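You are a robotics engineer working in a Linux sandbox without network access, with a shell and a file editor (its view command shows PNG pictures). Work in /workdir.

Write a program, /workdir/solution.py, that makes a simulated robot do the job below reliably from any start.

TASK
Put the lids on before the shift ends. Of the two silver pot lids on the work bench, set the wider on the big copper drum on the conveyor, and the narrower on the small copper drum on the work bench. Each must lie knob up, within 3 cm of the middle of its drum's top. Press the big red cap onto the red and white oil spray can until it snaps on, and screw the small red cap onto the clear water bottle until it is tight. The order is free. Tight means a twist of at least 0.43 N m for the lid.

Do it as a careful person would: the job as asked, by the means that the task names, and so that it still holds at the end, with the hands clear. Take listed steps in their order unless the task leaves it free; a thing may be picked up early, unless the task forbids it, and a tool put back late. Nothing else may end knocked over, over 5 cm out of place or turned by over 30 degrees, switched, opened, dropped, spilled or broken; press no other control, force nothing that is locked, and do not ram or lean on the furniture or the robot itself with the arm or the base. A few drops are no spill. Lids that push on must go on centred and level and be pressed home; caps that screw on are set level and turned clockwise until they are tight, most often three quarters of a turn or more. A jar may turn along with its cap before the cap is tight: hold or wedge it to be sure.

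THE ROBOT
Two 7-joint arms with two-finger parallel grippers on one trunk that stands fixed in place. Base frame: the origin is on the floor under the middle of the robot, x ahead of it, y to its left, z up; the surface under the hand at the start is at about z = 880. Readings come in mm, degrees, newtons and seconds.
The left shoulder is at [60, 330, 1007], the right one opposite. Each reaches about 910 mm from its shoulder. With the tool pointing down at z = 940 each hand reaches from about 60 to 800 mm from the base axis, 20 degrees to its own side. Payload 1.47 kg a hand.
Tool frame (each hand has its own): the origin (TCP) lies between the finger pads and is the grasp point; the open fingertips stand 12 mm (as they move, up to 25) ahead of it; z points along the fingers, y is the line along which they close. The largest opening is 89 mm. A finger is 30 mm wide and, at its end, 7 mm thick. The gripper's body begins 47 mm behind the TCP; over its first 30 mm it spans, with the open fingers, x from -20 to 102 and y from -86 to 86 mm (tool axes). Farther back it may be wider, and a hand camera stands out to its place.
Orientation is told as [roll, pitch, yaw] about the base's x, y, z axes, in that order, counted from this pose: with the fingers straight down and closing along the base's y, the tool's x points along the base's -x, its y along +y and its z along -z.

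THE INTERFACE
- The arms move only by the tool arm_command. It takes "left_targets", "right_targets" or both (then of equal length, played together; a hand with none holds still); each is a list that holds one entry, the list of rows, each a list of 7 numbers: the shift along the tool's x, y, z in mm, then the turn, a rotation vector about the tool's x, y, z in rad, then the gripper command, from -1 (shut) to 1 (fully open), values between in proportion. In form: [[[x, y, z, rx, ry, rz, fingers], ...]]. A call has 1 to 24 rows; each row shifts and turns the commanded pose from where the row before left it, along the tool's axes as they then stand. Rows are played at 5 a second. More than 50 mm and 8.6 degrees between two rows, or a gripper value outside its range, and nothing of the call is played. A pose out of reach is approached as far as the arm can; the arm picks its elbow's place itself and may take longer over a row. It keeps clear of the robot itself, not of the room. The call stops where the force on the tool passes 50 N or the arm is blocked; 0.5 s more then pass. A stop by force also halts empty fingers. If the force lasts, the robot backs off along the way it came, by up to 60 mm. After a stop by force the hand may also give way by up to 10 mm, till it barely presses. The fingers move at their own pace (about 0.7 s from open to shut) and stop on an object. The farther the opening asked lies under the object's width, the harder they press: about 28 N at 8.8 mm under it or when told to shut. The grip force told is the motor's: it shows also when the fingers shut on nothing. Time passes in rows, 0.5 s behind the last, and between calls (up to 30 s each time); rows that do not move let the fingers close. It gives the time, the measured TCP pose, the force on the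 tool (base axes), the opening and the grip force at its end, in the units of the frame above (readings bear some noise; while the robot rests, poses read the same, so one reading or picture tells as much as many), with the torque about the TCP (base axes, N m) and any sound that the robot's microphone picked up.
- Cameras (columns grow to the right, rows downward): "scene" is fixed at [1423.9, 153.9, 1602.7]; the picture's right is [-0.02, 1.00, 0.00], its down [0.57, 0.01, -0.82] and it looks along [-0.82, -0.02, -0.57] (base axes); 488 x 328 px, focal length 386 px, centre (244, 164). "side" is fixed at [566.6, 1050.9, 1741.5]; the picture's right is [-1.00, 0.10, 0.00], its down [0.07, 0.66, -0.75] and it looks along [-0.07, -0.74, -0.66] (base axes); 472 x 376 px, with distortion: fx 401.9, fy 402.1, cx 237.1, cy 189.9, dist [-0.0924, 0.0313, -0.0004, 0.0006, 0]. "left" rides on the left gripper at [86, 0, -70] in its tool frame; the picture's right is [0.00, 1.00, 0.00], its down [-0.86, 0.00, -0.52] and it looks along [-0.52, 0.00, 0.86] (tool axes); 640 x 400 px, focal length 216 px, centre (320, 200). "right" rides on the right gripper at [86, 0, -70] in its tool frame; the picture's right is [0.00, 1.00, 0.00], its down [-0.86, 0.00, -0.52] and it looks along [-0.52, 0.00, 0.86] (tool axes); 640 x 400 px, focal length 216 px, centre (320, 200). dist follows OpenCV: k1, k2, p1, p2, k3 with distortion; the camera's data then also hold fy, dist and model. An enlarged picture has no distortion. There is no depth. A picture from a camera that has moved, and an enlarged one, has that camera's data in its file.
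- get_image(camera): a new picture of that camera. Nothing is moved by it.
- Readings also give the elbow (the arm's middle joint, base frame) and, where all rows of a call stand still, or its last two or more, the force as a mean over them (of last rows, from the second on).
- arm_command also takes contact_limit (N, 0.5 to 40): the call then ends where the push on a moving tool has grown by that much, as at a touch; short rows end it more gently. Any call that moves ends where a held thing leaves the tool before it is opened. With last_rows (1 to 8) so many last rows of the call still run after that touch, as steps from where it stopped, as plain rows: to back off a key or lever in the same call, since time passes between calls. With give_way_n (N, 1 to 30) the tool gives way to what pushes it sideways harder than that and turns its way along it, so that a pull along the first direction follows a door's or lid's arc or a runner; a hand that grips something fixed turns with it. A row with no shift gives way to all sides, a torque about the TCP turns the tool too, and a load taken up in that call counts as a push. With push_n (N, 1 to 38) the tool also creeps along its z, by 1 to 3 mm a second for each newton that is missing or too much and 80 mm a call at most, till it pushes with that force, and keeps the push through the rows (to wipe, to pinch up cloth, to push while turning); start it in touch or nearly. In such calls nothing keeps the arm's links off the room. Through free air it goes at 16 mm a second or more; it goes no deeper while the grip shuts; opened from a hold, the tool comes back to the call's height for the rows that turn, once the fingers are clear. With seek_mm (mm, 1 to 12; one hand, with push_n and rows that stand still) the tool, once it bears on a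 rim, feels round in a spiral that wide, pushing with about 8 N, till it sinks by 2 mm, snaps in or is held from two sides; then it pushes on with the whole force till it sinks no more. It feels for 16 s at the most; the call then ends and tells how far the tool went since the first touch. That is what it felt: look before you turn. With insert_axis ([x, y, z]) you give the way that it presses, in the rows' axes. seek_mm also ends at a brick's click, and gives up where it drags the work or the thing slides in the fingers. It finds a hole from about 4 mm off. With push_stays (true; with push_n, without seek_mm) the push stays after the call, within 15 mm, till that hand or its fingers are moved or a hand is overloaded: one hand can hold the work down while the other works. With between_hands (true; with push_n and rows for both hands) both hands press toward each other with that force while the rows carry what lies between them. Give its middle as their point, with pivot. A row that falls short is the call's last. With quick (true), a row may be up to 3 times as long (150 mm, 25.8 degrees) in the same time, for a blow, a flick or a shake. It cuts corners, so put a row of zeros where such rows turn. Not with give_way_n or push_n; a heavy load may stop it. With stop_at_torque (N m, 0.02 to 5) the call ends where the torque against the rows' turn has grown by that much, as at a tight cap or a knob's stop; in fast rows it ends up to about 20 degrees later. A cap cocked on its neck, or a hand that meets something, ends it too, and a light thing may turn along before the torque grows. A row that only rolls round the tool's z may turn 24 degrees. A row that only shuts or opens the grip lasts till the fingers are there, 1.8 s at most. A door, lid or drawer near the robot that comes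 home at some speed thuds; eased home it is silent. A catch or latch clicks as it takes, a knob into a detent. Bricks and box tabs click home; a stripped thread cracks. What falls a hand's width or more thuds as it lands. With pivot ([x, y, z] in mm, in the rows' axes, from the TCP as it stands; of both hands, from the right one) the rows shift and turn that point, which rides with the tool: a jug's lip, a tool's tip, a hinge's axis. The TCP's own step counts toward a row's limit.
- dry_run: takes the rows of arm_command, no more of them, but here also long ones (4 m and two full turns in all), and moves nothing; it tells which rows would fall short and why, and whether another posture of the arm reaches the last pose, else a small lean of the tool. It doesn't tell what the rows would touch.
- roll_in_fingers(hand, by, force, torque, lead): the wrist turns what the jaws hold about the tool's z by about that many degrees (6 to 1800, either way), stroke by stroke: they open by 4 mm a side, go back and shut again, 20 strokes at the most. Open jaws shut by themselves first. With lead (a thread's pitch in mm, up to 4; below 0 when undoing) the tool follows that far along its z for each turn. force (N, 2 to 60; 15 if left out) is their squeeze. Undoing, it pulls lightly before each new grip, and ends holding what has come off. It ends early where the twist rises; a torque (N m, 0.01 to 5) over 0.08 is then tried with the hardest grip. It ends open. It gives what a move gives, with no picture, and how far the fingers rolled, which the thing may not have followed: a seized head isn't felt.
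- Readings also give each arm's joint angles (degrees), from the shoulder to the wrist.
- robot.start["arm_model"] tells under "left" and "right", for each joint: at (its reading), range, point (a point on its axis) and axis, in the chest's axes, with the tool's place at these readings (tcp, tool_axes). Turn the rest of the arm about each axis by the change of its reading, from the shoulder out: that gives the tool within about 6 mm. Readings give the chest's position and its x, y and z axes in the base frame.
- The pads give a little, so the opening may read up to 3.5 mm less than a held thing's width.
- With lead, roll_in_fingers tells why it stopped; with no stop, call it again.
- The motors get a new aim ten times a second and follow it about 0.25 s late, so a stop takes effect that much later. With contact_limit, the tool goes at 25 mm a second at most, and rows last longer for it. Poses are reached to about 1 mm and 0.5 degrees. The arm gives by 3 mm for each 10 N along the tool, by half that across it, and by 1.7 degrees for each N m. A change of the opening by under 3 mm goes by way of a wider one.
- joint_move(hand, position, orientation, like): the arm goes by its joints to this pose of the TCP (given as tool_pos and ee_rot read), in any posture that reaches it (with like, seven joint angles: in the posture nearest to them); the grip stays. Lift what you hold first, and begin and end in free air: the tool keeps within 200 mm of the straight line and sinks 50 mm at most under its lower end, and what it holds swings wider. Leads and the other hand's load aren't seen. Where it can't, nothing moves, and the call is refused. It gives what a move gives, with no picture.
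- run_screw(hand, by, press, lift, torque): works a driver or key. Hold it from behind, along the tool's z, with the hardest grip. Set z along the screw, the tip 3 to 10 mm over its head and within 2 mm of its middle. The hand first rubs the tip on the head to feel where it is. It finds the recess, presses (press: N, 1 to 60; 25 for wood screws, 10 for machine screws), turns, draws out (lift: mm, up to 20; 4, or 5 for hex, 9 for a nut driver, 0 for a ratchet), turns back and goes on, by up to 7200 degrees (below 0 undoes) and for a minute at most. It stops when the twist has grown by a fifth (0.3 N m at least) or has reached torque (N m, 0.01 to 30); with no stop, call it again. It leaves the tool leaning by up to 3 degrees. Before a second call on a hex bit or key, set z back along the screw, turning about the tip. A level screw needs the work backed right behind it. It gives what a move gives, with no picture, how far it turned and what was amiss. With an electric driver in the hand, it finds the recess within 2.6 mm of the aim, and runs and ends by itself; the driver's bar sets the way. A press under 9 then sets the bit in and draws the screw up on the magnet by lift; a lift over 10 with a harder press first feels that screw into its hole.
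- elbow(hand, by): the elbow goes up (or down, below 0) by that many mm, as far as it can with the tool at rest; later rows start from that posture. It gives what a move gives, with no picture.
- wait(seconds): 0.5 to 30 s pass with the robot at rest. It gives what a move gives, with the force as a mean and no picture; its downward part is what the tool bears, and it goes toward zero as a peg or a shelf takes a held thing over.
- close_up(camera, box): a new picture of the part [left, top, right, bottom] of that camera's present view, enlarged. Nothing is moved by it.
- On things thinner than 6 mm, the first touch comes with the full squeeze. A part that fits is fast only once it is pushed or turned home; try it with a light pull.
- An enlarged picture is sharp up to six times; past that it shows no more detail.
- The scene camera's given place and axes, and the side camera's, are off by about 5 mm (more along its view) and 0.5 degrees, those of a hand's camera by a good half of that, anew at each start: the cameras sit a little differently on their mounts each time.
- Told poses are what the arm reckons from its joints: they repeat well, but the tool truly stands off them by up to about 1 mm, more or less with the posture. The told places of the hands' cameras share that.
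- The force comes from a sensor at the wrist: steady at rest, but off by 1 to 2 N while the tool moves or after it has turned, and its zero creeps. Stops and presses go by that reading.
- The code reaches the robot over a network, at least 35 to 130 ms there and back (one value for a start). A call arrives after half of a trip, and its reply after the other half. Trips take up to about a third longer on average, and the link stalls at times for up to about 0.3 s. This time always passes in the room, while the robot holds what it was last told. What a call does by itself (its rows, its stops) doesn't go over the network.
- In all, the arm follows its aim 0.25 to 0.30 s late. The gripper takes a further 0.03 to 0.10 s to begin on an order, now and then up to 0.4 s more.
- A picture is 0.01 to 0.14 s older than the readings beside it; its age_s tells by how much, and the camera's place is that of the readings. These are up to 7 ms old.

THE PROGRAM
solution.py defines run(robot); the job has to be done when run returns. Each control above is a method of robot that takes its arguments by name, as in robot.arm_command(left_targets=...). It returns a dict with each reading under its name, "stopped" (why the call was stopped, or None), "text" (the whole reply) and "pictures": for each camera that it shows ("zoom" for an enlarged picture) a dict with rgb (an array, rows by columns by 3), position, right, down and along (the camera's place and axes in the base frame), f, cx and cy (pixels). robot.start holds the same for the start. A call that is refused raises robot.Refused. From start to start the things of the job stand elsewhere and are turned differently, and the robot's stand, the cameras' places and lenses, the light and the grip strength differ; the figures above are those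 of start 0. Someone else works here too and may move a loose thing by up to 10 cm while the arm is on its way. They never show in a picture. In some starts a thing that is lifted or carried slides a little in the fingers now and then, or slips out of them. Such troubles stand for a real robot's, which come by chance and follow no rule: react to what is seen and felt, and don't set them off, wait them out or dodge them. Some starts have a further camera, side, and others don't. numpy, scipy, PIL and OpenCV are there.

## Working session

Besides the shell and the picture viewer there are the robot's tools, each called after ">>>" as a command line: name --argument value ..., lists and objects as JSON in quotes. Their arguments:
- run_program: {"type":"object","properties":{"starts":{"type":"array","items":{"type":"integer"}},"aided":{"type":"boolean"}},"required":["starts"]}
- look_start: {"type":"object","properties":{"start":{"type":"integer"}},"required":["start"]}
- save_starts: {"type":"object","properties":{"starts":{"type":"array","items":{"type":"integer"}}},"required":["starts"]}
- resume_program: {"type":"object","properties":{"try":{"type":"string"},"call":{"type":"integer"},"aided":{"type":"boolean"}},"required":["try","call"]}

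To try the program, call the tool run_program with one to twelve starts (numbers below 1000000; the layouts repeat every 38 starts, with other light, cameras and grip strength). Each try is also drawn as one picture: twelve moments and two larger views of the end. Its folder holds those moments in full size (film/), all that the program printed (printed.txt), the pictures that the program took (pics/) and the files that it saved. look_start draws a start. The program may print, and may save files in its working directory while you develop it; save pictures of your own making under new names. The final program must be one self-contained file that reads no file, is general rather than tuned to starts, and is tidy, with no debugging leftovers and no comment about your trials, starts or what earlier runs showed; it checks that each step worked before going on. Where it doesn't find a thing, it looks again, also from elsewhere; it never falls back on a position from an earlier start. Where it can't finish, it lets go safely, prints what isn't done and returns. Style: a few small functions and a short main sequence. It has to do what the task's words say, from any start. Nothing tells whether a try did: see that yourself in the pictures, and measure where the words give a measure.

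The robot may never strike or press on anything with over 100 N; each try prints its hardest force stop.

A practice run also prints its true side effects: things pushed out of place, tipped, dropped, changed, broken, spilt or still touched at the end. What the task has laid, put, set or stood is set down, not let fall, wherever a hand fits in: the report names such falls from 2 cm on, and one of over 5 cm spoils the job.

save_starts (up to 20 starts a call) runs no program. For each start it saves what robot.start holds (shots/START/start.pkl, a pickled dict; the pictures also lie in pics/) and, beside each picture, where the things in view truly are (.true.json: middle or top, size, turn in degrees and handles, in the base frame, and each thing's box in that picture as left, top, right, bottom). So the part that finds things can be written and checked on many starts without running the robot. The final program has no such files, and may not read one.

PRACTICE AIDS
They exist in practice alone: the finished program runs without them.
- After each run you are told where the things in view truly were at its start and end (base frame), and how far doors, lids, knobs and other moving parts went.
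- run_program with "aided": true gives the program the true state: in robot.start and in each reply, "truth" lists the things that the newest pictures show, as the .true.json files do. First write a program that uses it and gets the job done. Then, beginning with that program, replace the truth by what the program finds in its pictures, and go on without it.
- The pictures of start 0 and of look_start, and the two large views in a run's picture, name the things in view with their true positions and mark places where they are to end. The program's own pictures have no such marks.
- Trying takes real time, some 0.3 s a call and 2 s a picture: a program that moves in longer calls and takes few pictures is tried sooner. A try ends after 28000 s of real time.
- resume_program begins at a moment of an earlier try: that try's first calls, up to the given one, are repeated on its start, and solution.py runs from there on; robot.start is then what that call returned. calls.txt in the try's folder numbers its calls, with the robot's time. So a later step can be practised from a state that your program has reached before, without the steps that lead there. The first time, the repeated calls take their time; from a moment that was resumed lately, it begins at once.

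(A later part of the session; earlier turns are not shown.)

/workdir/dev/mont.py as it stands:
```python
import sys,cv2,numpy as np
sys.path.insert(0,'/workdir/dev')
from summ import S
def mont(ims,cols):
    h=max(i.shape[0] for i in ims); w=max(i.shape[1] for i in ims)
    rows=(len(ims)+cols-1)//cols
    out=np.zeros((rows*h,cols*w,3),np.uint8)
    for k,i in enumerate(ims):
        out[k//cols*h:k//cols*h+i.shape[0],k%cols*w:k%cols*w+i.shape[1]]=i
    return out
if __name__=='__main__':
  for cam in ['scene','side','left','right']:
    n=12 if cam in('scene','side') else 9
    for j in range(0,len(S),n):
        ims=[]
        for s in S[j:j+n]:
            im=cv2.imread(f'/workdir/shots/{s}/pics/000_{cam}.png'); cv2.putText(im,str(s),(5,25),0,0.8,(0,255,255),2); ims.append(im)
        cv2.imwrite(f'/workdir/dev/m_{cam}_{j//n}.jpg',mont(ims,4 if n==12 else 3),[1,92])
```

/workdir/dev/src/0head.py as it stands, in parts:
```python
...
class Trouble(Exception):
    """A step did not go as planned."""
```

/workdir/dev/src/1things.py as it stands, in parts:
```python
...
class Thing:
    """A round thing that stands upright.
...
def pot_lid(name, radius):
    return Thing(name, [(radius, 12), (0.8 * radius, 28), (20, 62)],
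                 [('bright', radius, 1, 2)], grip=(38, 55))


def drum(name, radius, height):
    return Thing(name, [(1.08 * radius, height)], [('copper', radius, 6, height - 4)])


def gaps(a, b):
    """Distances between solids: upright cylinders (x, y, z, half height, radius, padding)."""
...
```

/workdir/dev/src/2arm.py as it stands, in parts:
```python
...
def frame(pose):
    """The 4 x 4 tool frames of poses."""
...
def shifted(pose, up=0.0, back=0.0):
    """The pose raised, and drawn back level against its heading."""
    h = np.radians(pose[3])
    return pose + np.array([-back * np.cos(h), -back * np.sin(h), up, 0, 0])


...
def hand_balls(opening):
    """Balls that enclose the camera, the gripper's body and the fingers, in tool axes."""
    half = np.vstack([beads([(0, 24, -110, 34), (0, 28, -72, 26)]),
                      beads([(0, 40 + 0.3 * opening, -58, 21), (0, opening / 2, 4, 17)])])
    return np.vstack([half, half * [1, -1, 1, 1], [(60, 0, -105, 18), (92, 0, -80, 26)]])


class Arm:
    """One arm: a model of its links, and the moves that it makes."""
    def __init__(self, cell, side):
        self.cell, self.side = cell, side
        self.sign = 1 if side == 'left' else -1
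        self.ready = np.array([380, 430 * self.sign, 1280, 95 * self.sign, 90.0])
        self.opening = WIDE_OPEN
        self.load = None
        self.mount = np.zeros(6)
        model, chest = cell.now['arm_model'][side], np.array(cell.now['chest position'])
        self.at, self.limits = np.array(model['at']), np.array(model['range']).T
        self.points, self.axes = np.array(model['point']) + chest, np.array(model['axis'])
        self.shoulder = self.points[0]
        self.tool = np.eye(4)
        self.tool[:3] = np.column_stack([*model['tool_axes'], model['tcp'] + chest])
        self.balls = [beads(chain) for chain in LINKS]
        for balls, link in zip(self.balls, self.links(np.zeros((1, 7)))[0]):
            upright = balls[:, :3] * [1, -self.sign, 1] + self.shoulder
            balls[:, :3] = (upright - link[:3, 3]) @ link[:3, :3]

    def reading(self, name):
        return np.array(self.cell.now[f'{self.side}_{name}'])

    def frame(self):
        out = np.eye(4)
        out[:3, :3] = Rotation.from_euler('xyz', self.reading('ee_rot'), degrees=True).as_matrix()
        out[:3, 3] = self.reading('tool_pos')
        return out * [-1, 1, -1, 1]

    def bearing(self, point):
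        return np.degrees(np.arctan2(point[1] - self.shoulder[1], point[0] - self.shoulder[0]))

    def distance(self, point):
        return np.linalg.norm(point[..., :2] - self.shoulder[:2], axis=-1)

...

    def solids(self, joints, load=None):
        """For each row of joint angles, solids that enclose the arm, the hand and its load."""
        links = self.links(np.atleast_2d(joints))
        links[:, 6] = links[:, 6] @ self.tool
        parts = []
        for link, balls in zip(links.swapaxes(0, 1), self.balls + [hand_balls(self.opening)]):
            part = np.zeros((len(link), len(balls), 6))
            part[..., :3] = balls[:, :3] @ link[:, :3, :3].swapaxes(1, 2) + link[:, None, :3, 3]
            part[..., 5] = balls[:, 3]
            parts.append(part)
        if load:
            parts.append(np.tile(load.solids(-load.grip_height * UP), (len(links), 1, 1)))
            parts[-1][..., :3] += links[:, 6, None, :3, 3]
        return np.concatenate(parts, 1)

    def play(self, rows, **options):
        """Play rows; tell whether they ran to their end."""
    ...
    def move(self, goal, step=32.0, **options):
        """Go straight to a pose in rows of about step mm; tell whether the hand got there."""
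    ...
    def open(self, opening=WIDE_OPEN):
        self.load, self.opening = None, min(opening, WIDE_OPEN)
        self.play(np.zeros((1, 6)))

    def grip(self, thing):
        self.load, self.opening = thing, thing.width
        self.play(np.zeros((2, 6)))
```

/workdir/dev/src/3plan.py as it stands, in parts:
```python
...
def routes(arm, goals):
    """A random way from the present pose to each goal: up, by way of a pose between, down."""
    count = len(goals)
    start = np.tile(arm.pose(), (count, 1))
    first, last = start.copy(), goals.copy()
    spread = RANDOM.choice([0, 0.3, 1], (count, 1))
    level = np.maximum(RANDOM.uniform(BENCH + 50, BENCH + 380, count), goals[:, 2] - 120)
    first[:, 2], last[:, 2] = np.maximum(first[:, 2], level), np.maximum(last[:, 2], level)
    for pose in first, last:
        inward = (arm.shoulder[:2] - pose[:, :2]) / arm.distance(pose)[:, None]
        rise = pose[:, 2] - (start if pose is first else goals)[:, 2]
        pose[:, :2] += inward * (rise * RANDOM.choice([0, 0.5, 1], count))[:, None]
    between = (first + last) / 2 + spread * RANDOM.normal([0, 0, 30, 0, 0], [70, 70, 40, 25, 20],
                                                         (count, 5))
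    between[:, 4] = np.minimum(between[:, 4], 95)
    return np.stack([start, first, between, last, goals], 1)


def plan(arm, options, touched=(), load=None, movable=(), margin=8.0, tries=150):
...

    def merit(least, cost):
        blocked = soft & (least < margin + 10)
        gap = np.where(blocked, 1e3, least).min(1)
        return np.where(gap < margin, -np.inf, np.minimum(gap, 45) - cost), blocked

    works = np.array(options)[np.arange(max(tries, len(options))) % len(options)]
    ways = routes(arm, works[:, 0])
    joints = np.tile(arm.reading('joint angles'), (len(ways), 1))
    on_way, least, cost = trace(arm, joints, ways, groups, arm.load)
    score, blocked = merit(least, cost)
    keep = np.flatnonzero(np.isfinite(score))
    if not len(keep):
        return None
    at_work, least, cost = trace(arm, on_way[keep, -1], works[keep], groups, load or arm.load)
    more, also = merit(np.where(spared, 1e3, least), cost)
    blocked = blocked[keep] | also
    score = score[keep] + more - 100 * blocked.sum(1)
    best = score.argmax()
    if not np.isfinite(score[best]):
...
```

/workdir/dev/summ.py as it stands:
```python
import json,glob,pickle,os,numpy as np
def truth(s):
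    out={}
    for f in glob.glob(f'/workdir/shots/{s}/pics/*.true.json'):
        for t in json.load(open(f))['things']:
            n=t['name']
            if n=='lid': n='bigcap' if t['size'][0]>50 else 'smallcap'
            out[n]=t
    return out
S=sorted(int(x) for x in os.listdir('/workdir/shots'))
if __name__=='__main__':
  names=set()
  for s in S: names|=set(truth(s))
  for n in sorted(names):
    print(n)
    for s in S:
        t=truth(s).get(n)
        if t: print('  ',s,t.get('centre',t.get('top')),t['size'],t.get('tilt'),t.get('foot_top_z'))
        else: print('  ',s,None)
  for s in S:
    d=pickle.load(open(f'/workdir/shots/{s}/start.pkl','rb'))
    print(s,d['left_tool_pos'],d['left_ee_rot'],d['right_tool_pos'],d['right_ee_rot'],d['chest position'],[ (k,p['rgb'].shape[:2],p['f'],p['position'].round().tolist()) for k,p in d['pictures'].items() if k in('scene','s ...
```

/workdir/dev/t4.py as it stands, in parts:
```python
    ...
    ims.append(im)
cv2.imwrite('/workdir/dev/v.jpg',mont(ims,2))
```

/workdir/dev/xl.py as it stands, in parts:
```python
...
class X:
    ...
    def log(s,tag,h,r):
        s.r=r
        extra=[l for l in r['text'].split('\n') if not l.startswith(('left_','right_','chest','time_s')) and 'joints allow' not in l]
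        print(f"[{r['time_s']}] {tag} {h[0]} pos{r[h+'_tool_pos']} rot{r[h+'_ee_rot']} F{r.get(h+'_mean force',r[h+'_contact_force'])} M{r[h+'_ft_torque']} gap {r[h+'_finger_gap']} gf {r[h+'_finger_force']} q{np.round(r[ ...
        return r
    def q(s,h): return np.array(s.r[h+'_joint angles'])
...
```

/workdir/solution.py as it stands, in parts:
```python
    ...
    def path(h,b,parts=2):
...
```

```bash
cd /workdir; python3 - <<'E'
import re
p='dev/src/2arm.py'; s=open(p).read()
s=s.replace("        self.load = None\n        self.mount","        self.load = None\n        self.way_out = []\n        self.mount")
s=s.replace('''    def solids(self, joints, load=None):''','''    def solids(self, joints, load=None, opening=WIDE_OPEN):''').replace("[hand_balls(self.opening)]","[hand_balls(opening)]")
s=s.replace('''        self.play(np.zeros((2, 6)))

''','''        self.play(np.zeros((2, 6)))
        if abs(self.reading('finger_gap') + 2 - thing.width) > 6:
            self.open()
            raise Trouble(f'the fingers have no proper hold on the {thing.name}')

    def reach_in(self, *poses):
        """Go through the poses, feeling the way to the last one, and remember the way out."""
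        self.way_out = [self.pose()]
        for pose in poses[:-1]:
            self.move(pose)
            self.way_out.append(pose)
        if not self.move(poses[-1], step=5, contact_limit=5):
            raise Trouble('the hand touched something on its way in')

    def touch_down(self, pose, early=15):
        """Lower the load till it touches; return how far above the pose that was."""
        if self.move(shifted(pose, early), step=5, contact_limit=4):
            self.move(shifted(pose, -25), step=2, contact_limit=3)
        return self.pose()[2] - pose[2]

    def back_out(self):
        while self.way_out:
            self.move(self.way_out.pop(), step=20)

''')
open(p,'w').write(s)
p='dev/src/3plan.py'; s=open(p).read()
s=s.replace('''    between = (first + last) / 2 + spread * RANDOM.normal([0, 0, 30, 0, 0], [70, 70, 40, 25, 20],
                                                         (count, 5))
    between[:, 4] = np.minimum(between[:, 4], 95)
''','''    detour = RANDOM.normal(0, [70, 70, 50, 25, 0 if arm.load else 20], (count, 5))
    detour[:, 2] = np.abs(detour[:, 2])
    between = (first + last) / 2 + spread * detour
    between[:, 4] = np.minimum(between[:, 4], 95)
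''')
s=s.replace('''    def merit(least, cost):
        blocked = soft & (least < margin + 10)
        gap = np.where(blocked, 1e3, least).min(1)
        return np.where(gap < margin, -np.inf, np.minimum(gap, 45) - cost), blocked
''','''    def merit(least, cost):
        blocked = soft & (least < margin + 5)
        gap = np.where(blocked, 1e3, least).min(1)
        return np.where(gap < margin, -np.inf, np.minimum(gap, 45) - cost), blocked
''')
s=s.replace('''    score, blocked = merit(least, cost)
''','''    at_start = np.array([gaps(arm.solids(joints[0], arm.load)[0], g).min() for g in groups])
    score, blocked = merit(np.where(least > at_start - 1, 1e3, least), cost)
''')
open(p,'w').write(s)
E
cat > dev/src/4cell.py <<'E'
# ---------------------------------------------------------------- the work cell

class Cell:
    """The robot, and what is known of the things around it."""

    def __init__(self, robot):
        self.robot, self.now = robot, dict(robot.start)
        self.arms = [Arm(self, 'left'), Arm(self, 'right')]
        self.big_drum, self.small_drum = drum('big drum', 120, 144), drum('small drum', 100, 120)
        self.wide_lid, self.narrow_lid = pot_lid('wide lid', 87.5), pot_lid('narrow lid', 70)
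        self.bottle = Thing('bottle', [(38, 175), (28, 205), (18, 247)], [], grip=(33, 238))
        self.can = Thing('spray can', [(33, 176)], [], grip=(66, 122))
        self.big_cap = Thing('big cap', [(33, 46)], [('red', 33, 0, 46)], grip=(66, 34))
        self.small_cap = Thing('small cap', [(17.5, 22)], [('red', 17.5, 0, 22)], grip=(35, 26))
        self.things = [self.big_drum, self.small_drum, self.wide_lid, self.narrow_lid,
                       self.bottle, self.can, self.big_cap, self.small_cap]

    def call(self, name, **arguments):
        try:
            reply = getattr(self.robot, name)(**arguments)
        except self.robot.Refused as refusal:
            raise Trouble(f'{name} was refused: {refusal}') from refusal
        self.now.update(reply)
        return reply

    def other(self, arm):
        return self.arms[arm is self.arms[0]]

    def loose(self):
        """The things that stand somewhere known."""
        held = [arm.load for arm in self.arms]
        return [t for t in self.things if t.foot is not None and t not in held]


E
cat > dev/src/6steps.py <<'E'
# ---------------------------------------------------------------- handling

def from_above(pose, rise=55):
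    """The way down to a pose: from where the camera looks down on it, by way of a pose over it."""
    return [shifted(pose, rise, 60), shifted(pose, rise), pose]


def upright(arm, point):
    """The poses at a point in which the fingers point straight down."""
    return [np.r_[point, arm.bearing(point) + turn, 90] for turn in range(-135, 136, 15)]


def travel(way):
    for pose in way.route:
        if np.abs(pose - way.arm.pose()).max() > 3:
            way.arm.move(pose)


def retire(arm):
    """Let go, and take the arm to its ready pose."""
    if arm.opening < WIDE_OPEN:
        arm.open()
    arm.back_out()
    if np.abs(arm.pose() - arm.ready).max() > 10:
        way = plan(arm, [[arm.ready]]) or plan(arm, [[arm.ready]], margin=0, tries=600)
        if not way:
            raise Trouble(f'the {arm.side} arm finds no way back')
        travel(way)
        arm.cell.call('elbow', hand=arm.side, by=200)


def arrive(way, thing):
    """Run a plan's route and look again; return its poses, shifted to where the thing is now."""
    cell = way.arm.cell
    before = {t: t.foot for t in cell.loose()}
    travel(way)
    survey(cell)
    measure(way.arm, thing)
    for t, foot in before.items():
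        if t.foot is not None and np.linalg.norm(t.foot - foot) > 15:
            raise Trouble(f'the {t.name} is not where it was')
    return way.work + np.r_[thing.foot - before[thing], 0, 0]


def choose(cell, options, touched, **terms):
    """The best plan of either arm for options(arm), once nothing stands in its way."""
    for _ in range(3):
        movable = [t for t in (cell.can, cell.bottle) if t not in touched]
        plans = [plan(arm, options(arm), touched, movable=movable, **terms) for arm in cell.arms]
        best = max(filter(None, plans), key=lambda way: way.score, default=None)
        if not best:
            break
        if not best.blockers:
            return best
        move_aside(cell, best.blockers[0], best.sweep)
    raise Trouble(f'there is no clear way to the {touched[0].name}')


def take(way, thing):
    look, over, grasp = arrive(way, thing)[:3]
    way.arm.reach_in(over, grasp)
    way.arm.grip(thing)
    way.arm.way_out = [over]
    way.arm.back_out()


def plan_carry(arm, options, touched=()):
    way = plan(arm, options, touched) or plan(arm, options, touched, margin=3, tries=600)
    if not way:
        raise Trouble(f'there is no clear way for the {arm.load.name}')
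    return way


def set_down(arm, over, pose):
    """Lower the load from over the pose till it stands, and let go of it."""
    thing = arm.load
    arm.way_out = [over]
    if abs(arm.touch_down(pose)) > 20:
        raise Trouble(f'the {thing.name} finds no footing')
    arm.open()
    thing.foot = pose[:3] - thing.grip_height * UP


def relocate(cell, thing, spots):
    """Carry a thing to one of the spots, without turning it."""
    def options(arm):
        poses = upright(arm, thing.foot + thing.grip_height * UP)
        return [from_above(p) + from_above(np.r_[spot[:2], p[2:]], 30)[1:]
                for p in poses for spot in spots]

    way = choose(cell, options, [thing], load=thing, tries=400)
    take(way, thing)
    home = thing.foot if thing.home is None else thing.home
    thing.home = home
    travel(plan_carry(way.arm, [way.work[-2:]]))
    set_down(way.arm, *way.work[-2:])
    thing.home = home if np.linalg.norm(thing.foot - home) > 35 else None
    retire(way.arm)


def free_spots(cell, thing, sweep):
    """Spots among the things on the bench where a thing stands clear of them and of the sweep."""
    others = np.vstack([t.solids() for t in cell.loose() if t is not thing])
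    spots = np.c_[RANDOM.dirichlet([0.3] * len(cell.bench), 400) @ cell.bench, [BENCH] * 400]
    sweep = sweep[sweep[:, 2] < BENCH + thing.height + 120]
    room = np.array([min(gaps(thing.solids(s), others).min(),
                         gaps(thing.solids(s), sweep).min(initial=99), 70) for s in spots])
    merit = np.where(room > 30, room - np.linalg.norm(spots - thing.foot, axis=1) / 12, -np.inf)
    if not np.isfinite(merit.max()):
        raise Trouble(f'there is no free spot for the {thing.name}')
    return spots[[i for i in np.argsort(-merit)[:8] if np.isfinite(merit[i])]]


def move_aside(cell, thing, sweep):
    relocate(cell, thing, free_spots(cell, thing, sweep))


def put_back(cell):
    """Return what was moved aside to where it stood."""
    for thing in cell.can, cell.bottle:
        if thing.home is not None:
            find(cell, thing)
            relocate(cell, thing, [thing.home])


# ---------------------------------------------------------------- the caps

def bring_cap(cell, cap, vessel, seat):
    """Take a cap and lower it onto its vessel, till its foot is seat mm over the bench."""
    def goals(arm):
        return upright(arm, vessel.foot + (seat + cap.grip_height) * UP)

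    def options(arm):
        return [from_above(p, 70) + [np.r_[q[:2], BENCH + 340, q[3:]] for q in (p, goal)]
                for p, goal in zip(upright(arm, cap.foot + cap.grip_height * UP), goals(arm))]

    way = choose(cell, options, [cap], load=cap)
    arm = way.arm
    take(way, cap)
    in_hand(arm)
    way = plan_carry(arm, [from_above(goal, 60) for goal in goals(arm)], [vessel])
    goal = arrive(way, vessel)[-1]
    goal[:3] -= in_hand(arm) + cap.grip_height * UP
    arm.move(shifted(goal, 50))
    arm.way_out = from_above(goal, 60)[:2]
    turns = np.arange(13) * 2.4
    for aside in np.c_[np.cos(turns), np.sin(turns)] * np.sqrt(turns)[:, None] * cap.radius / 36:
        aim = goal + np.r_[aside, 0, 0, 0]
        high = arm.touch_down(aim, early=19)
        print('   seat', aside, high)
        if high < 2.5:
            return arm, aim
        arm.move(shifted(aim, 21))
    raise Trouble(f'the {cap.name} does not slip onto the {vessel.name}')


def press_big_cap(cell):
    cap, can = cell.big_cap, cell.can
    find(cell, cap, can)
    arm, seated = bring_cap(cell, cap, can, 131)
    arm.move(shifted(seated, -25), step=2, contact_limit=18)
    arm.move(shifted(arm.pose(), 1))
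    arm.open()
    arm.back_out()
    cell.things.remove(cap)
    can.grip_height = 134
    measure(arm, can)
    retire(arm)


def seat_small_cap(cell):
    cap, bottle = cell.small_cap, cell.bottle
    find(cell, cap, bottle)
    arm, seated = bring_cap(cell, cap, bottle, 228)
    arm.open()
    arm.back_out()
    cell.things.remove(cap)
    bottle.width, bottle.grip_height = 35, 244
    measure(arm, bottle)
    retire(arm)


def tighten_small_cap(cell):
    cap, bottle = cell.small_cap, cell.bottle

    def holds(arm):
        poses = [shifted(np.r_[bottle.foot + 130 * UP, arm.bearing(bottle.foot) + turn, 6], back=4)
                 for turn in range(-100, 101, 10)]
        return [[shifted(p, 130, 85), shifted(p, 0, 85), p] for p in poses]

    find(cell, bottle)
    way = choose(cell, holds, [bottle], margin=15, tries=300)
    holder, turner = way.arm, cell.other(way.arm)
    holder.reach_in(*arrive(way, bottle)[1:])
    holder.opening = 0
    holder.play(np.zeros((2, 6)))
    poses = upright(turner, bottle.foot + (228 + cap.grip_height - 1) * UP)[5:-5]
    way = plan(turner, [from_above(p) for p in poses], [bottle], margin=0, tries=300)
    turner.reach_in(*arrive(way, bottle)[1:])
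    turner.grip(cap)
    turner.load = None
    for _ in range(2):
        reply = cell.call('roll_in_fingers', hand=turner.side, by=720, lead=3, torque=0.6)
        if reply['stopped']:
            break
    turner.open()
    turner.back_out()
    measure(turner, bottle)
    retire(turner)
    retire(holder)


# ---------------------------------------------------------------- the pot lids

def lay_lid(cell, lid, drum, pitches):
    def goals(arm, pitch):
        top = drum.foot + (drum.height + lid.grip_height) * UP
        if pitch == 90:
            return upright(arm, top)
        return [shifted(np.r_[top, arm.bearing(top), pitch], back=np.clip(arm.distance(top) - 884, 0, 15))]

    def options(arm):
        knob = lid.foot + lid.grip_height * UP
        out = []
        for pitch in pitches:
            for turn in range(-75, 76, 15):
                p = np.r_[knob, arm.bearing(knob) + turn, pitch]
                ends = goals(arm, pitch)
                end = min(ends, key=lambda e: abs(e[3] - p[3]))
                out.append([shifted(p, 120, 30), shifted(p, 80, 0 if pitch == 90 else 20), p, shifted(p, 180, 20),
                            shifted(end, 40, 10), end])
        return out

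    find(cell, lid, drum)
    way = choose(cell, options, [lid, drum], load=lid, margin=15, tries=300)
    arm = way.arm
    take(way, lid)
    survey(cell)
    way = plan_carry(arm, [[shifted(end, 40, 10), end] for end in goals(arm, way.work[0, 4])], [drum])
    travel(way)
    survey(cell)
    set_down(arm, *way.work)
    arm.way_out.insert(0, shifted(way.work[-1], 110, 60))
    arm.back_out()
    measure(arm, lid)
    retire(arm)


E
cat > dev/src/7main.py <<'E'
# ---------------------------------------------------------------- the job

def recover(cell):
    for arm in sorted(cell.arms, key=lambda arm: -arm.pose()[2]):
        if arm.load:
            arm.back_out()
            pose = np.r_[arm.load.foot + arm.load.grip_height * UP, arm.pose()[3:]]
            way = plan_carry(arm, [[shifted(pose, 60), pose]])
            travel(way)
            set_down(arm, *way.work)
        retire(arm)


def attempt(cell, step, tries=4):
    for _ in range(tries):
        try:
            recover(cell)
            step(cell)
            return True
        except Trouble as trouble:
            print('Trouble:', trouble)
    return False


def run(robot):
    cell = Cell(robot)
    look_around(cell)
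    steps = {
        'press the big cap onto the spray can': press_big_cap,
        'set the small cap on the bottle': seat_small_cap,
        'screw the small cap tight': tighten_small_cap,
        'lay the wide lid on the big drum': lambda c: lay_lid(c, c.wide_lid, c.big_drum, (22, 26, 32, 38)),
        'put back what was moved aside': put_back,
        'lay the narrow lid on the small drum': lambda c: lay_lid(c, c.narrow_lid, c.small_drum, (90,)),
    }
    for name, step in steps.items():
        print('==', name)
        if not attempt(cell, step):
            print('Not done:', name)
    recover(cell)
E
cat > dev/stub.py <<'E'
# ---- aided stand-in for vision
NAMES={'metal lid':'wide lid','small pot lid':'narrow lid','drum small top':'small drum','second copper drum top':'big drum','penetrating oil can':'spray can','rinse water bottle':'bottle'}
def truths(reply):
    out={}
    for t in reply.get('truth',[]):
        n=NAMES.get(t['name']) or (t['name']=='lid' and ('big cap' if max(t['size'])>55 else 'small cap'))
        if n: out[n]=t
    return out
def absorb(cell,reply):
    T=truths(reply)
    for t in cell.things:
        if t.name in T and t not in [a.load for a in cell.arms]:
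            d=T[t.name]; new=np.r_[d.get('centre',d.get('top'))[:2],880 if 'drum' in t.name else d['foot_top_z'][0]]
            if t.foot is not None and np.linalg.norm(new-t.foot)>3 or d.get('tilt',0)>2: print('   TRUTH',t.name,t.foot,'->',new,d.get('tilt'))
            t.foot=new
def shoot(cell,cam):
    r=cell.call('get_image',camera=cam); absorb(cell,r); return r['pictures'][cam]
def zoom(cell,cam,p,X,R):
    d=X-p['position']; z=d@p['along']; u,v=p['cx']+p['f']*(d@p['right'])/z,p['cy']+p['f']*(d@p['down'])/z
    h=R*p['f']/z*np.linalg.norm(d)/z; H,W=p['rgb'].shape[:2]
    if z>0 and 0<u<W and 0<v<H: cell.call('close_up',camera=cam,box=[max(0,int(u-h)),max(0,int(v-h)),min(W,int(u+h)),min(H,int(v+h))])
def survey(cell):
    cell.tag='survey'
    for cam in cell.robot.start['pictures']: shoot(cell,cam)
def find(cell,*things): survey(cell)
def measure(arm,thing):
    cell=arm.cell; cell.tag='measure '+thing.name; cell.call('wait',seconds=0.5)
    p=shoot(cell,arm.side); zoom(cell,arm.side,p,thing.foot+UP*{'bottle':222,'spray can':130}.get(thing.name,thing.height/2),thing.radius*1.25+12)
def in_hand(arm):
    cell=arm.cell; cell.tag='held '+arm.load.name
    r=cell.call('close_up',camera=arm.side,box=[320-110,190,320+110,350]); d=truths(r).get(arm.load.name)
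    off=np.r_[d['centre'][:2],d['foot_top_z'][0]]-arm.pose()[:3]; print('   in hand',off@arm.frame()[:3,:3],d['tilt'])
    return off
def look_around(cell):
    absorb(cell,cell.robot.start); cell.tag='around'
    for arm in cell.arms:
        pose=arm.pose()
        if pose[2]<1200: arm.move(np.r_[pose[:2],1250,pose[3:]])
    for arm in cell.arms:
        for x,y,h in((400,280,-90),(450,330,0),(380,430,95)):
            arm.move(np.array([x,y*arm.sign,1280,h*arm.sign,90.])); cell.call('wait',seconds=0.5); shoot(cell,arm.side)
        cell.call('elbow',hand=arm.side,by=200)
    survey(cell)
    cell.bench=np.array([t.foot[:2] for t in cell.things[1:]])
E
cat > dev/log.py <<'E'
# ---- logging and recording (development only)
import pickle,time as _time
np.set_printoptions(precision=1,suppress=True,linewidth=220)
_call=Cell.call; _rec=[]
def _logged(self,name,**a):
    r=_call(self,name,**a)
    if name in('get_image','close_up'):
        p=dict(r['pictures']['zoom' if name=='close_up' else a['camera']]); p['rgb']=cv2.imencode('.png',p['rgb'])[1]
        _rec.append(dict(cam=a['camera'],zoom=name=='close_up',pic=p,tag=getattr(self,'tag',''),truth=r.get('truth'),
            now={k:v for k,v in self.now.items() if k not in('pictures','truth','text')},
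            arms={m.side:(m.opening,m.load and m.load.name,m.mount.copy()) for m in self.arms},feet={t.name:t.foot for t in self.things}))
    elif name!='wait':
        h=a.get('hand') or ('left' if 'left_targets' in a else 'right'); arm=self.arms[h=='right']
        extra=[l for l in r['text'].split('\n') if not l.startswith(('left_','right_','chest','time_s','stopped')) and 'joints allow' not in l and l!=r['stopped']]
        if name=='elbow': extra=''
        print(f"  [{r['time_s']}] {name[:3]} {h[0]} {arm.pose()} F{np.round(r.get(h+'_mean force',r[h+'_contact_force']),1)} Mz{r[h+'_ft_torque'][2]} gap {r[h+'_finger_gap']} q{np.round(r[h+'_joint angles']).astype(int)}",{k:v for k,v in a.items() if 'targets' not in k and k!='hand'} or '',(r['stopped'] or '')[:70],extra or '')
    return r
Cell.call=_logged
_plan=plan
def plan(arm,options,touched=(),*a,**k):
    w=_plan(arm,options,touched,*a,**k); print('  plan',arm.side,[t.name for t in touched],w and (round(w.score),[b.name for b in w.blockers])); return w
_run=run
def run(robot):
    t=_time.time()
    try: _run(robot)
    finally:
        s=dict(robot.start); pickle.dump((s,_rec),open('rec.pkl','wb')); print('real',round(_time.time()-t))
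E
cat > dev/build.sh <<'E'
#!/bin/bash
# build.sh aided|dev|final
cd /workdir/dev
case $1 in
 aided) cat src/[0-4]*.py stub.py src/[6-9]*.py log.py > ../solution.py;;
 dev) cat src/*.py log.py > ../solution.py;;
 final) cat src/*.py > ../solution.py;;
esac
python3 -m py_compile ../solution.py && wc -l ../solution.py
E
chmod +x dev/build.sh; dev/build.sh aided
```

```text
736 ../solution.py
```

>>> run_program --starts '[0,7,12]' --aided true

```text
start 0: the program crashed; ended at 123 s after 127 calls; force stops 0; side effects: water bottle is still touched; picture: runs/012_start0/film.png
truly, at the start (base frame, mm): metal lid middle [587.0, 201.0, 911.0], turned -81.0 degrees; second copper drum top top [895.0, 4.0, 1024.0], turned -127.0 degrees; small pot lid middle [247.0, 512.0, 911.0], turned 134.0 degrees; drum small top top [560.0, 450.0, 1000.0], turned -130.0 degrees; penetrating oil can middle [421.0, 53.0, 961.0], turned -5.0 degrees; rinse water bottle middle [410.0, -113.0, 1001.0], turned 39.0 degrees; lid middle [330.0, 80.0, 903.0], turned -90.0 degrees; small copper drum middle [560.0, 450.0, 940.0], turned -90.0 degrees; lid middle [550.0, -30.0, 891.0], turned -90.0 degrees
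truly, at the end (base frame, mm): metal lid middle [587.0, 201.0, 911.0], turned -81.0 degrees; second copper drum top top [895.0, 4.0, 1024.0], turned -127.0 degrees; small pot lid middle [247.0, 512.0, 911.0], turned 134.0 degrees; drum small top top [560.0, 450.0, 1000.0], turned -130.0 degrees; penetrating oil can middle [418.0, 288.0, 961.0], turned -5.0 degrees; rinse water bottle middle [410.0, -113.0, 1002.0], turned 39.0 degrees; lid middle [550.0, -30.0, 891.0], turned -90.0 degrees; lid middle [418.0, 288.0, 1033.0], turned -84.0 degrees; small copper drum middle [560.0, 450.0, 940.0], turned -90.0 degrees
1 -0.6] Mz-0.01 gap 88.8 q[ 11 -19  -7  93  -2 106  93]   
  [101.5] arm l [ 379.5  430.4 1280.3   95.3   90.2] F[-0.5  0.7  0.1] Mz0.01 gap 88.8 q[  5 -13 -17  76  -4 117  82]   
  [102.4] elb l [ 380.1  429.2 1280.4   95.1   89.9] F[-0.4  0.1 -0.3] Mz-0.02 gap 88.8 q[  5 -13 -16  76  -4 117  82] {'by': 200}  
== set the small cap on the bottle
  plan left ['small cap'] None
  plan right ['small cap'] None
Trouble: there is no clear way to the small cap
  plan left ['small cap'] None
  plan right ['small cap'] None
Trouble: there is no clear way to the small cap
  plan left ['small cap'] None
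  plan right ['small cap'] None
Trouble: there is no clear way to the small cap
  plan left ['small cap'] None
  plan right ['small cap'] None
Trouble: there is no clear way to the small cap
Not done: set the small cap on the bottle
== screw the small cap tight
  plan left ['bottle'] (76, [])
  plan right ['bottle'] (79, [])
  [110.2] arm r [ 355.8 -250.7 1224.9  -61.6   48. ] F[ 0.7  0.4 -0.4] Mz-0.1 gap 88.8 q[ 10 -32  24 111 -30  99  87]   
  [112.5] arm r [ 331.5  -70.3 1169.8  -27.9    5.9] F[1.2 0.9 0. ] Mz-0.23 gap 88.8 q[ 15 -34  55 133 -58  81 108]   
  [113.3] arm r [ 331.   -71.3 1140.2  -28.3    5.9] F[ 0.7  0.5 -0.4] Mz-0.14 gap 88.8 q[ 15 -32  58 135 -58  82 113]   
  [116.8] arm r [ 330.5  -71.1 1010.   -28.3    5.9] F[ 0.7  0.7 -0.1] Mz-0.15 gap 88.8 q[ -5 -18  85 141 -61  84 136]   
  [121.0] arm r [ 406.5 -111.5 1010.4  -27.9    6.2] F[0.  0.1 0. ] Mz-0.01 gap 88.8 q[ -7 -19  72 145 -72  73 136] {'contact_limit': 5}  
  [122.7] arm r [ 406.1 -111.1 1010.7  -28.     6. ] F[-0.4  0.2  0.6] Mz-0.08 gap 70.8 q[ -7 -19  72 145 -72  74 136]   
  plan left ['bottle'] None
real 162
Traceback (most recent call last):
  File "solution.py", line 734, in run
    try: _run(robot)
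         ~~~~^^^^^^^
  File "solution.py", line 707, in run
    if not attempt(cell, step):
           ~~~~~~~^^^^^^^^^^^^
  File "solution.py", line 687, in attempt
    step(cell)
    ~~~~^^^^^^
  File "solution.py", line 620, in tighten_small_cap
    turner.reach_in(*arrive(way, bottle)[1:])
                     ~~~~~~^^^^^^^^^^^^^
  File "solution.py", line 455, in arrive
    cell = way.arm.cell
           ^^^^^^^
AttributeError: 'NoneType' object has no attribute 'arm'

start 7: the program ran to its end; ended at 430 s after 334 calls; force stops 0; side effects: none; picture: runs/012_start7/film.png
truly, at the start (base frame, mm): metal lid middle [500.0, -17.0, 911.0], turned 128.0 degrees; second copper drum top top [921.0, -142.0, 1024.0], turned 125.0 degrees; small pot lid middle [247.0, 124.0, 911.0], turned 150.0 degrees; drum small top top [498.0, 250.0, 1000.0], turned -38.0 degrees; penetrating oil can middle [213.0, -39.0, 961.0], turned -56.0 degrees; rinse water bottle middle [211.0, -198.0, 1001.0], turned 142.0 degrees; lid middle [330.0, -120.0, 903.0], turned -90.0 degrees; small copper drum middle [498.0, 250.0, 940.0], turned 2.0 degrees; lid middle [550.0, -230.0, 891.0], turned -90.0 degrees
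truly, at the end (base frame, mm): metal lid middle [919.0, -142.0, 1055.0], turned 161.0 degrees; second copper drum top top [921.0, -142.0, 1024.0], turned 125.0 degrees; small pot lid middle [498.0, 249.0, 1031.0], turned 142.0 degrees; drum small top top [498.0, 250.0, 1000.0], turned -38.0 degrees; penetrating oil can middle [213.0, -41.0, 961.0], turned -58.0 degrees; rinse water bottle middle [210.0, -196.0, 1001.0], turned 143.0 degrees; lid middle [210.0, -196.0, 1115.0], turned -2.0 degrees; small copper drum middle [498.0, 250.0, 940.0], turned 2.0 degrees; sanding block middle [520.0, 470.0, 895.0], turned -10.0 degrees; bolt middle [438.0, 550.0, 889.0], turned -90.0 degrees
.9] arm l [ 380.4  430.2 1279.9   95.    90.3] F[0.4 0.8 0.2] Mz0.0 gap 88.7 q[ -6 -13  -9  76  -2 116  80]   
  [393.8] elb l [ 380.1  429.8 1279.7   94.9   90.2] F[-0.1  0.5  0. ] Mz0.01 gap 88.7 q[ -6 -13  -9  76  -2 116  80] {'by': 200}  
== lay the narrow lid on the small drum
  plan left ['narrow lid', 'small drum'] (74, [])
  plan right ['narrow lid', 'small drum'] None
  [397.6] arm l [ 312.7  259.9 1184.9   64.6   89.8] F[0.2 0.4 0.4] Mz0.0 gap 88.7 q[  6 -36   5 112   3 104  76]   
  [399.6] arm l [ 219.8  110.  1055.4   27.2   89.9] F[-0.1  0.4 -0.2] Mz0.0 gap 88.7 q[ 23 -45  20 137  14  86  64]   
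  [402.4] arm l [ 247.   124.  1014.9   27.3   90.2] F[0.5 0.6 0. ] Mz0.01 gap 88.7 q[ 22 -43  19 143  13  79  61]   
  [406.3] arm l [246.8 123.9 934.9  27.3  90. ] F[ 0.2 -0.2  0. ] Mz-0.01 gap 88.7 q[ 24 -40  22 154  15  65  61] {'contact_limit': 5}  
  [407.7] arm l [246.8 123.7 935.1  27.3  90. ] F[0.  0.  0.2] Mz-0.03 gap 36.7 q[ 24 -40  22 154  15  65  61]   
  [409.2] arm l [ 246.9  124.2 1015.3   27.3   89.9] F[-0.2 -0.3 -2.1] Mz-0.01 gap 36.7 q[ 23 -43  19 143  13  79  61]   
  plan left ['small drum'] (79, [])
  [411.5] arm l [ 273.9  223.  1103.5   33.3   90. ] F[ 0.3 -0.1 -2.8] Mz0.0 gap 36.7 q[ 16 -46   6 132   4  94  54]   
  [414.3] arm l [ 487.9  245.7 1095.5   19.5   90.1] F[ 0.1  0.2 -3.1] Mz0.0 gap 36.7 q[ 14  -8  -3 105   0  83  31]   
  [416.6] arm l [ 497.7  249.7 1070.5   19.5   89.8] F[-0.3 -0.5 -2.3] Mz0.0 gap 36.7 q[ 14  -7  -3 107  -1  79  30] {'contact_limit': 4}  
  [419.3] arm l [ 497.9  249.9 1054.7   19.5   89.8] F[-0.1  0.2 -2.3] Mz0.0 gap 36.7 q[ 14  -7  -3 110  -1  77  30] {'contact_limit': 3} stopped in row 10 (left hand): the force on the tool changed by as muc 
  [421.3] arm l [ 498.8  250.  1053.3   19.6   89.9] F[ 0.1  0.2 -0.4] Mz-0.01 gap 88.4 q[ 14  -7  -3 110   0  76  30]   
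  [422.6] arm l [ 487.9  246.1 1095.9   19.6   89.8] F[ 0.   0.4 -0.1] Mz0.0 gap 88.4 q[ 14  -8  -2 105   0  83  31]   
  [424.2] arm l [ 441.6  230.1 1164.7   19.6   90.3] F[ 0.3  0.6 -0.3] Mz-0.01 gap 88.4 q[ 15 -13   0  98   0  95  34]   
  plan left [] (85, [])
  [427.5] arm l [ 410.4  330.3 1222.2   57.4   90.3] F[-0.1  0.2 -0.2] Mz0.0 gap 88.4 q[  6 -17  -4  91  -1 106  59]   
  [429.3] arm l [ 380.   429.6 1280.3   95.3   90. ] F[ 0.3  0.  -0.3] Mz0.01 gap 88.4 q[ -4 -13 -10  76  -2 117  80]   
  [430.2] elb l [ 379.7  429.2 1280.4   95.1   89.9] F[0.1 0.1 0.2] Mz0.0 gap 88.4 q[ -4 -13 -10  76  -2 117  80] {'by': 200}  
real 538

start 12: the program crashed; ended at 29 s after 24 calls; force stops 0; side effects: none; picture: runs/012_start12/film.png
truly, at the start (base frame, mm): metal lid middle [583.0, 91.0, 911.0], turned 51.0 degrees; second copper drum top top [911.0, -129.0, 1024.0], turned 134.0 degrees; small pot lid middle [393.0, 413.0, 911.0], turned -162.0 degrees; drum small top top [610.0, 350.0, 1000.0], turned -130.0 degrees; penetrating oil can middle [417.0, -159.0, 961.0], turned -91.0 degrees; rinse water bottle middle [456.0, -268.0, 1001.0], turned 36.0 degrees; lid middle [380.0, -20.0, 903.0], turned -90.0 degrees
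truly, at the end (base frame, mm): metal lid middle [583.0, 91.0, 911.0], turned 51.0 degrees; second copper drum top top [911.0, -129.0, 1024.0], turned 134.0 degrees; small pot lid middle [393.0, 413.0, 911.0], turned -162.0 degrees; drum small top top [610.0, 350.0, 1000.0], turned -130.0 degrees; penetrating oil can middle [417.0, -159.0, 961.0], turned -91.0 degrees; rinse water bottle middle [456.0, -268.0, 1001.0], turned 36.0 degrees; small copper drum middle [610.0, 350.0, 940.0], turned -90.0 degrees
  [3.2] arm l [ 400.8  280.5 1279.7  -89.8   89.8] F[0.  0.3 0.2] Mz-0.03 gap 88.8 q[ 20 -11  -9  74  -2 117 -80]   
  [7.6] arm l [ 449.6  329.9 1279.8    0.1   90. ] F[0.1 0.4 0.6] Mz-0.03 gap 88.8 q[ 10  -2 -10  64   0 117   0]   
  [12.2] arm l [ 380.2  430.  1279.8   94.9   90.1] F[-0.1  0.7  0.8] Mz-0.02 gap 88.8 q[ -3 -13 -11  76  -3 116  80]   
  [14.3] elb l [ 380.4  430.1 1279.8   94.8   90.1] F[0.2 0.3 0.6] Mz-0.02 gap 88.8 q[ -3 -13 -11  76  -3 116  80] {'by': 200}  
  [17.5] arm r [ 399.8 -280.5 1280.1   89.9   89.7] F[ 0.5 -1.3 -0.5] Mz0.02 gap 88.8 q[ 23 -11 -12  75  -2 116 -79]   
  [21.9] arm r [ 450.5 -330.7 1279.8   -0.1   90.2] F[ 0.4 -1.8 -0.7] Mz0.01 gap 88.8 q[ 13  -1 -12  64  -1 118   0]   
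  [26.6] arm r [ 379.8 -429.4 1279.5  -95.2   90.1] F[ 0.5 -1.4 -0.6] Mz0.01 gap 88.8 q[  0 -13 -13  76  -3 116  81]   
  [28.6] elb r [ 380.  -429.3 1279.6  -95.    90. ] F[ 0.4 -1.5 -0.6] Mz0.01 gap 88.8 q[  0 -13 -13  76  -3 116  81] {'by': 200}  
real 30
Traceback (most recent call last):
  File "solution.py", line 734, in run
    try: _run(robot)
         ~~~~^^^^^^^
  File "solution.py", line 696, in run
    look_around(cell)
    ~~~~~~~~~~~^^^^^^
  File "solution.py", line 421, in look_around
    cell.bench=np.array([t.foot[:2] for t in cell.things[1:]])
                         ~~~~~~^^^^
TypeError: 'NoneType' object is not subscriptable
```

```bash
cd /workdir; grep -v "^  \[" runs/012_start0/printed.txt | head -50; echo; grep -v "^  \[" runs/012_start7/printed.txt; grep -n "\['" runs/012_start7/printed.txt | grep -v plan | cut -c1-300; python3 - <<'E'
import pickle
s,rec=pickle.load(open('runs/012_start0/rec.pkl','rb'))
print([t['name'] for t in s['truth']])
for r in rec[:12]: print(r['cam'],r['tag'],[(t['name'],t['size'][0]) if t['name']=='lid' else t['name'][:8] for t in r['truth']])
E
```

```text
== press the big cap onto the spray can
  plan left ['big cap'] (-26, ['spray can'])
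  plan right ['big cap'] (-28, ['spray can'])
  plan left ['spray can'] (37, [])
  plan right ['spray can'] None
  plan left [] (86, [])
  plan left [] (85, [])
  plan left ['big cap'] (73, [])
  plan right ['big cap'] None
   in hand [ 0.7  0.4 33.6] 0
  plan left ['spray can'] (54, [])
   in hand [-0.2  0.3 33.5] 0
   seat [0. 0.] 0.09999999999990905
  plan left [] (86, [])
== set the small cap on the bottle
  plan left ['small cap'] None
  plan right ['small cap'] None
Trouble: there is no clear way to the small cap
  plan left ['small cap'] None
  plan right ['small cap'] None
Trouble: there is no clear way to the small cap
  plan left ['small cap'] None
  plan right ['small cap'] None
Trouble: there is no clear way to the small cap
  plan left ['small cap'] None
  plan right ['small cap'] None
Trouble: there is no clear way to the small cap
Not done: set the small cap on the bottle
== screw the small cap tight
  plan left ['bottle'] (76, [])
  plan right ['bottle'] (79, [])
  plan left ['bottle'] None
real 162
Traceback (most recent call last):
  File "solution.py", line 734, in run
    try: _run(robot)
         ~~~~^^^^^^^
  File "solution.py", line 707, in run
    if not attempt(cell, step):
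           ~~~~~~~^^^^^^^^^^^^
  File "solution.py", line 687, in attempt
    step(cell)
    ~~~~^^^^^^
  File "solution.py", line 620, in tighten_small_cap
    turner.reach_in(*arrive(way, bottle)[1:])
                     ~~~~~~^^^^^^^^^^^^^

== press the big cap onto the spray can
  plan left ['big cap'] (33, [])
  plan right ['big cap'] (35, [])
   in hand [-0.8  0.4 33.5] 0
  plan right ['spray can'] (54, [])
   in hand [-1.2  0.6 34.1] 0
   seat [0. 0.] -0.09999999999990905
  plan right [] (73, [])
== set the small cap on the bottle
  plan left ['small cap'] None
  plan right ['small cap'] (71, [])
   in hand [-0.3  0.2 25.5] 1
  plan right ['bottle'] (81, [])
   in hand [-0.3 -0.1 21. ] 0
   seat [0. 0.] -0.7999999999999545
  plan right [] (85, [])
== screw the small cap tight
  plan left ['bottle'] (-32, ['spray can'])
  plan right ['bottle'] None
  plan left ['spray can'] None
  plan right ['spray can'] (48, [])
  plan right [] (85, [])
  plan right [] (76, [])
  plan left ['bottle'] (69, [])
  plan right ['bottle'] (69, [])
   TRUTH spray can [ 499.4 -200.7  880. ] -> [ 499. -206.  880.] 0
  plan left ['bottle'] (78, [])
  plan left [] (81, [])
  plan right [] (75, [])
== lay the wide lid on the big drum
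  plan left ['wide lid', 'big drum'] None
  plan right ['wide lid', 'big drum'] (-32, ['bottle'])
  plan left ['bottle'] (71, [])
  plan right ['bottle'] (82, [])
  plan right [] (89, [])
  plan right [] (85, [])
  plan left ['wide lid', 'big drum'] None
  plan right ['wide lid', 'big drum'] (61, [])
  plan right ['big drum'] (70, [])
  plan right [] (79, [])
== put back what was moved aside
  plan left ['spray can'] None
  plan right ['spray can'] (30, [])
  plan right [] (68, [])
  plan right [] (79, [])
  plan left ['bottle'] (77, [])
  plan right ['bottle'] (69, [])
  plan left [] (89, [])
  plan left [] (81, [])
== lay the narrow lid on the small drum
  plan left ['narrow lid', 'small drum'] (74, [])
  plan right ['narrow lid', 'small drum'] None
  plan left ['small drum'] (79, [])
  plan left [] (85, [])
real 538
28:  [63.8] arm r [ 212.1  -39.2 1044.   182.4   89.9] F[0.1 0.1 0.4] Mz-0.01 gap 64.9 q[ 106  -37  -33  131  -19   82 -100] {'contact_limit': 18} stopped in row 8 (right hand): the force on the tool changed by as muc ['heard: snap']
104:  [222.8] rol l [ 211.5 -196.9 1130.3  -42.5   89.5] F[-0.3  0.1  0.3] Mz0.0 gap 51.7 q[ 47  20  37  69 -12  95  38] {'by': 720, 'lead': 3, 'torque': 0.6} the twist at the wrist rose to the torque asked for ['fingers rolled: 266.0', 'strokes: 4']
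['metal lid', 'second copper drum top', 'small pot lid', 'drum small top', 'penetrating oil can', 'rinse water bottle', 'lid', 'small copper drum', 'lid']
left around ['metal li', 'second c', 'small po', 'drum sma', 'penetrat', 'rinse wa', ('lid', 66.0), 'small co', ('lid', 35.0)]
left around ['metal li', 'second c', 'small po', 'drum sma', 'penetrat', 'rinse wa', 'small co', ('lid', 66.0), ('lid', 35.0)]
left around ['metal li', 'second c', 'small po', 'drum sma', 'penetrat', 'rinse wa', 'small co', ('lid', 66.0), ('lid', 35.0)]
right around ['metal li', 'second c', 'small po', 'drum sma', 'penetrat', 'rinse wa', 'small co']
right around ['metal li', 'second c', 'small po', 'drum sma', 'penetrat', 'rinse wa', 'small co']
right around ['metal li', 'second c', 'small po', 'drum sma', 'penetrat', 'rinse wa', 'small co']
scene survey ['metal li', 'second c', 'small po', 'drum sma', 'penetrat', 'rinse wa', 'small co']
right survey ['metal li', 'second c', 'small po', 'drum sma', 'penetrat', 'rinse wa', 'small co']
left survey ['metal li', 'second c', 'small po', 'drum sma', 'penetrat', 'rinse wa', 'small co']
side survey ['metal li', 'second c', 'small po', 'drum sma', 'penetrat', 'rinse wa', 'small co']
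scene survey ['metal li', 'second c', 'small po', 'drum sma', 'penetrat', 'rinse wa', 'small co']
right survey ['metal li', 'second c', 'small po', 'drum sma', 'penetrat', 'rinse wa', 'small co']
```

View /workdir/runs/012_start7/film.png

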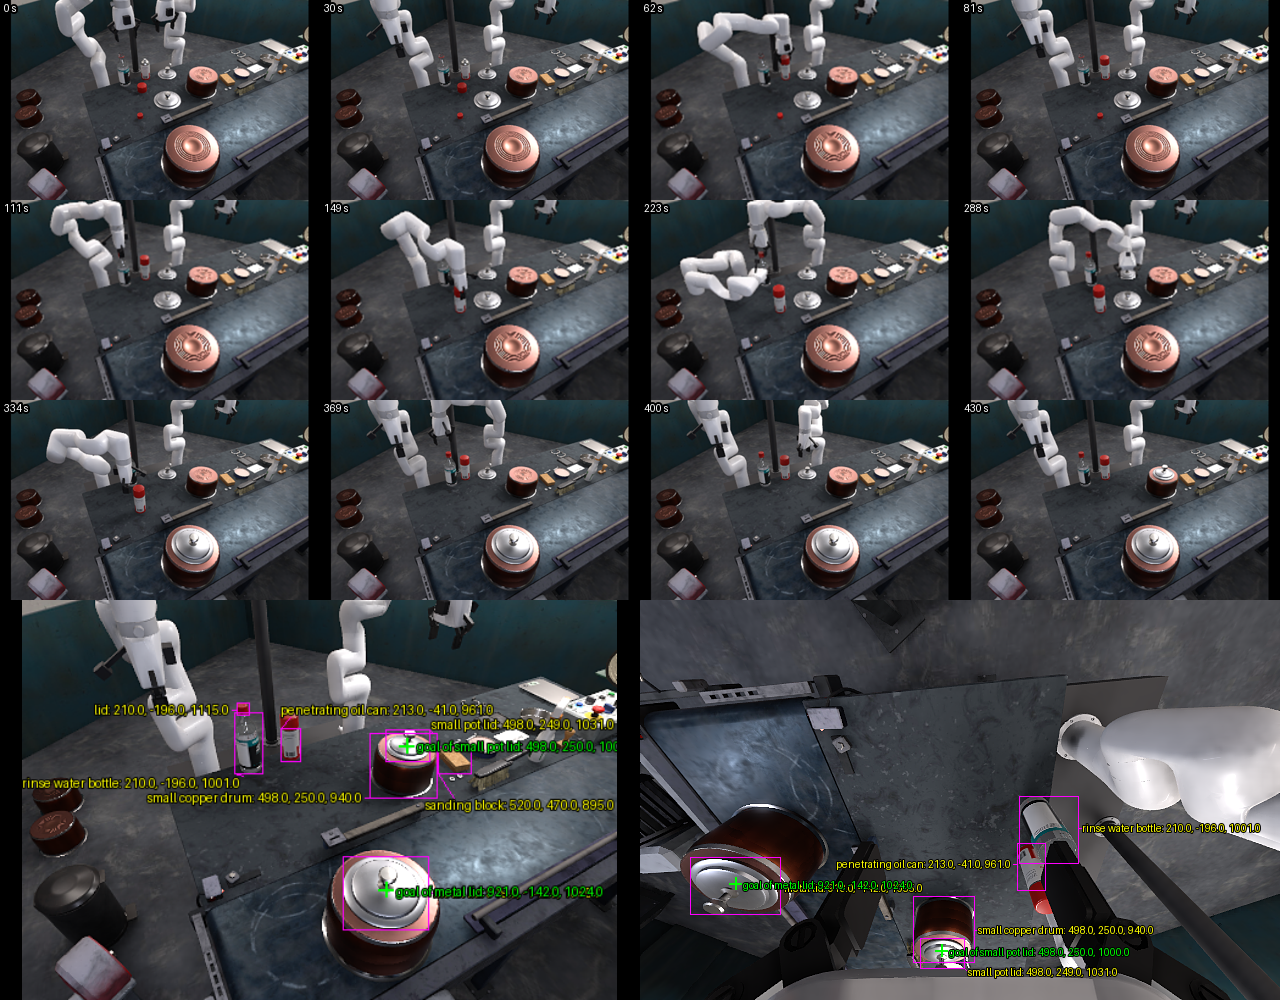

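```bash
cd /workdir
cat > dev/rv.py <<'E'
# rv.py rec.pkl out cols scale filter-expr
import sys,pickle,cv2,numpy as np
sys.path.insert(0,'/workdir/dev')
from mont import mont
ims=[]
for f in sys.argv[1].split(','):
  s,rec=pickle.load(open(f'/workdir/runs/{f}/rec.pkl','rb'))
  for i,r in enumerate(rec):
    if eval(sys.argv[4],dict(r,i=i)):
        im=cv2.imdecode(r['pic']['rgb'],1)[...,::-1]; h=int(sys.argv[3]); sc=h/im.shape[0]
        im=cv2.resize(im,None,fx=sc,fy=sc,interpolation=cv2.INTER_AREA); cv2.putText(im,f"{f[4:]} {i} {r['cam']} {r['tag']}",(3,14),0,0.45,(0,255,255),1); ims.append(im)
cv2.imwrite('/workdir/dev/v.jpg',mont(ims,int(sys.argv[2])),[1,92]); print(len(ims))
E
python3 dev/rv.py 012_start7 5 260 "zoom"
```

```text
21
```

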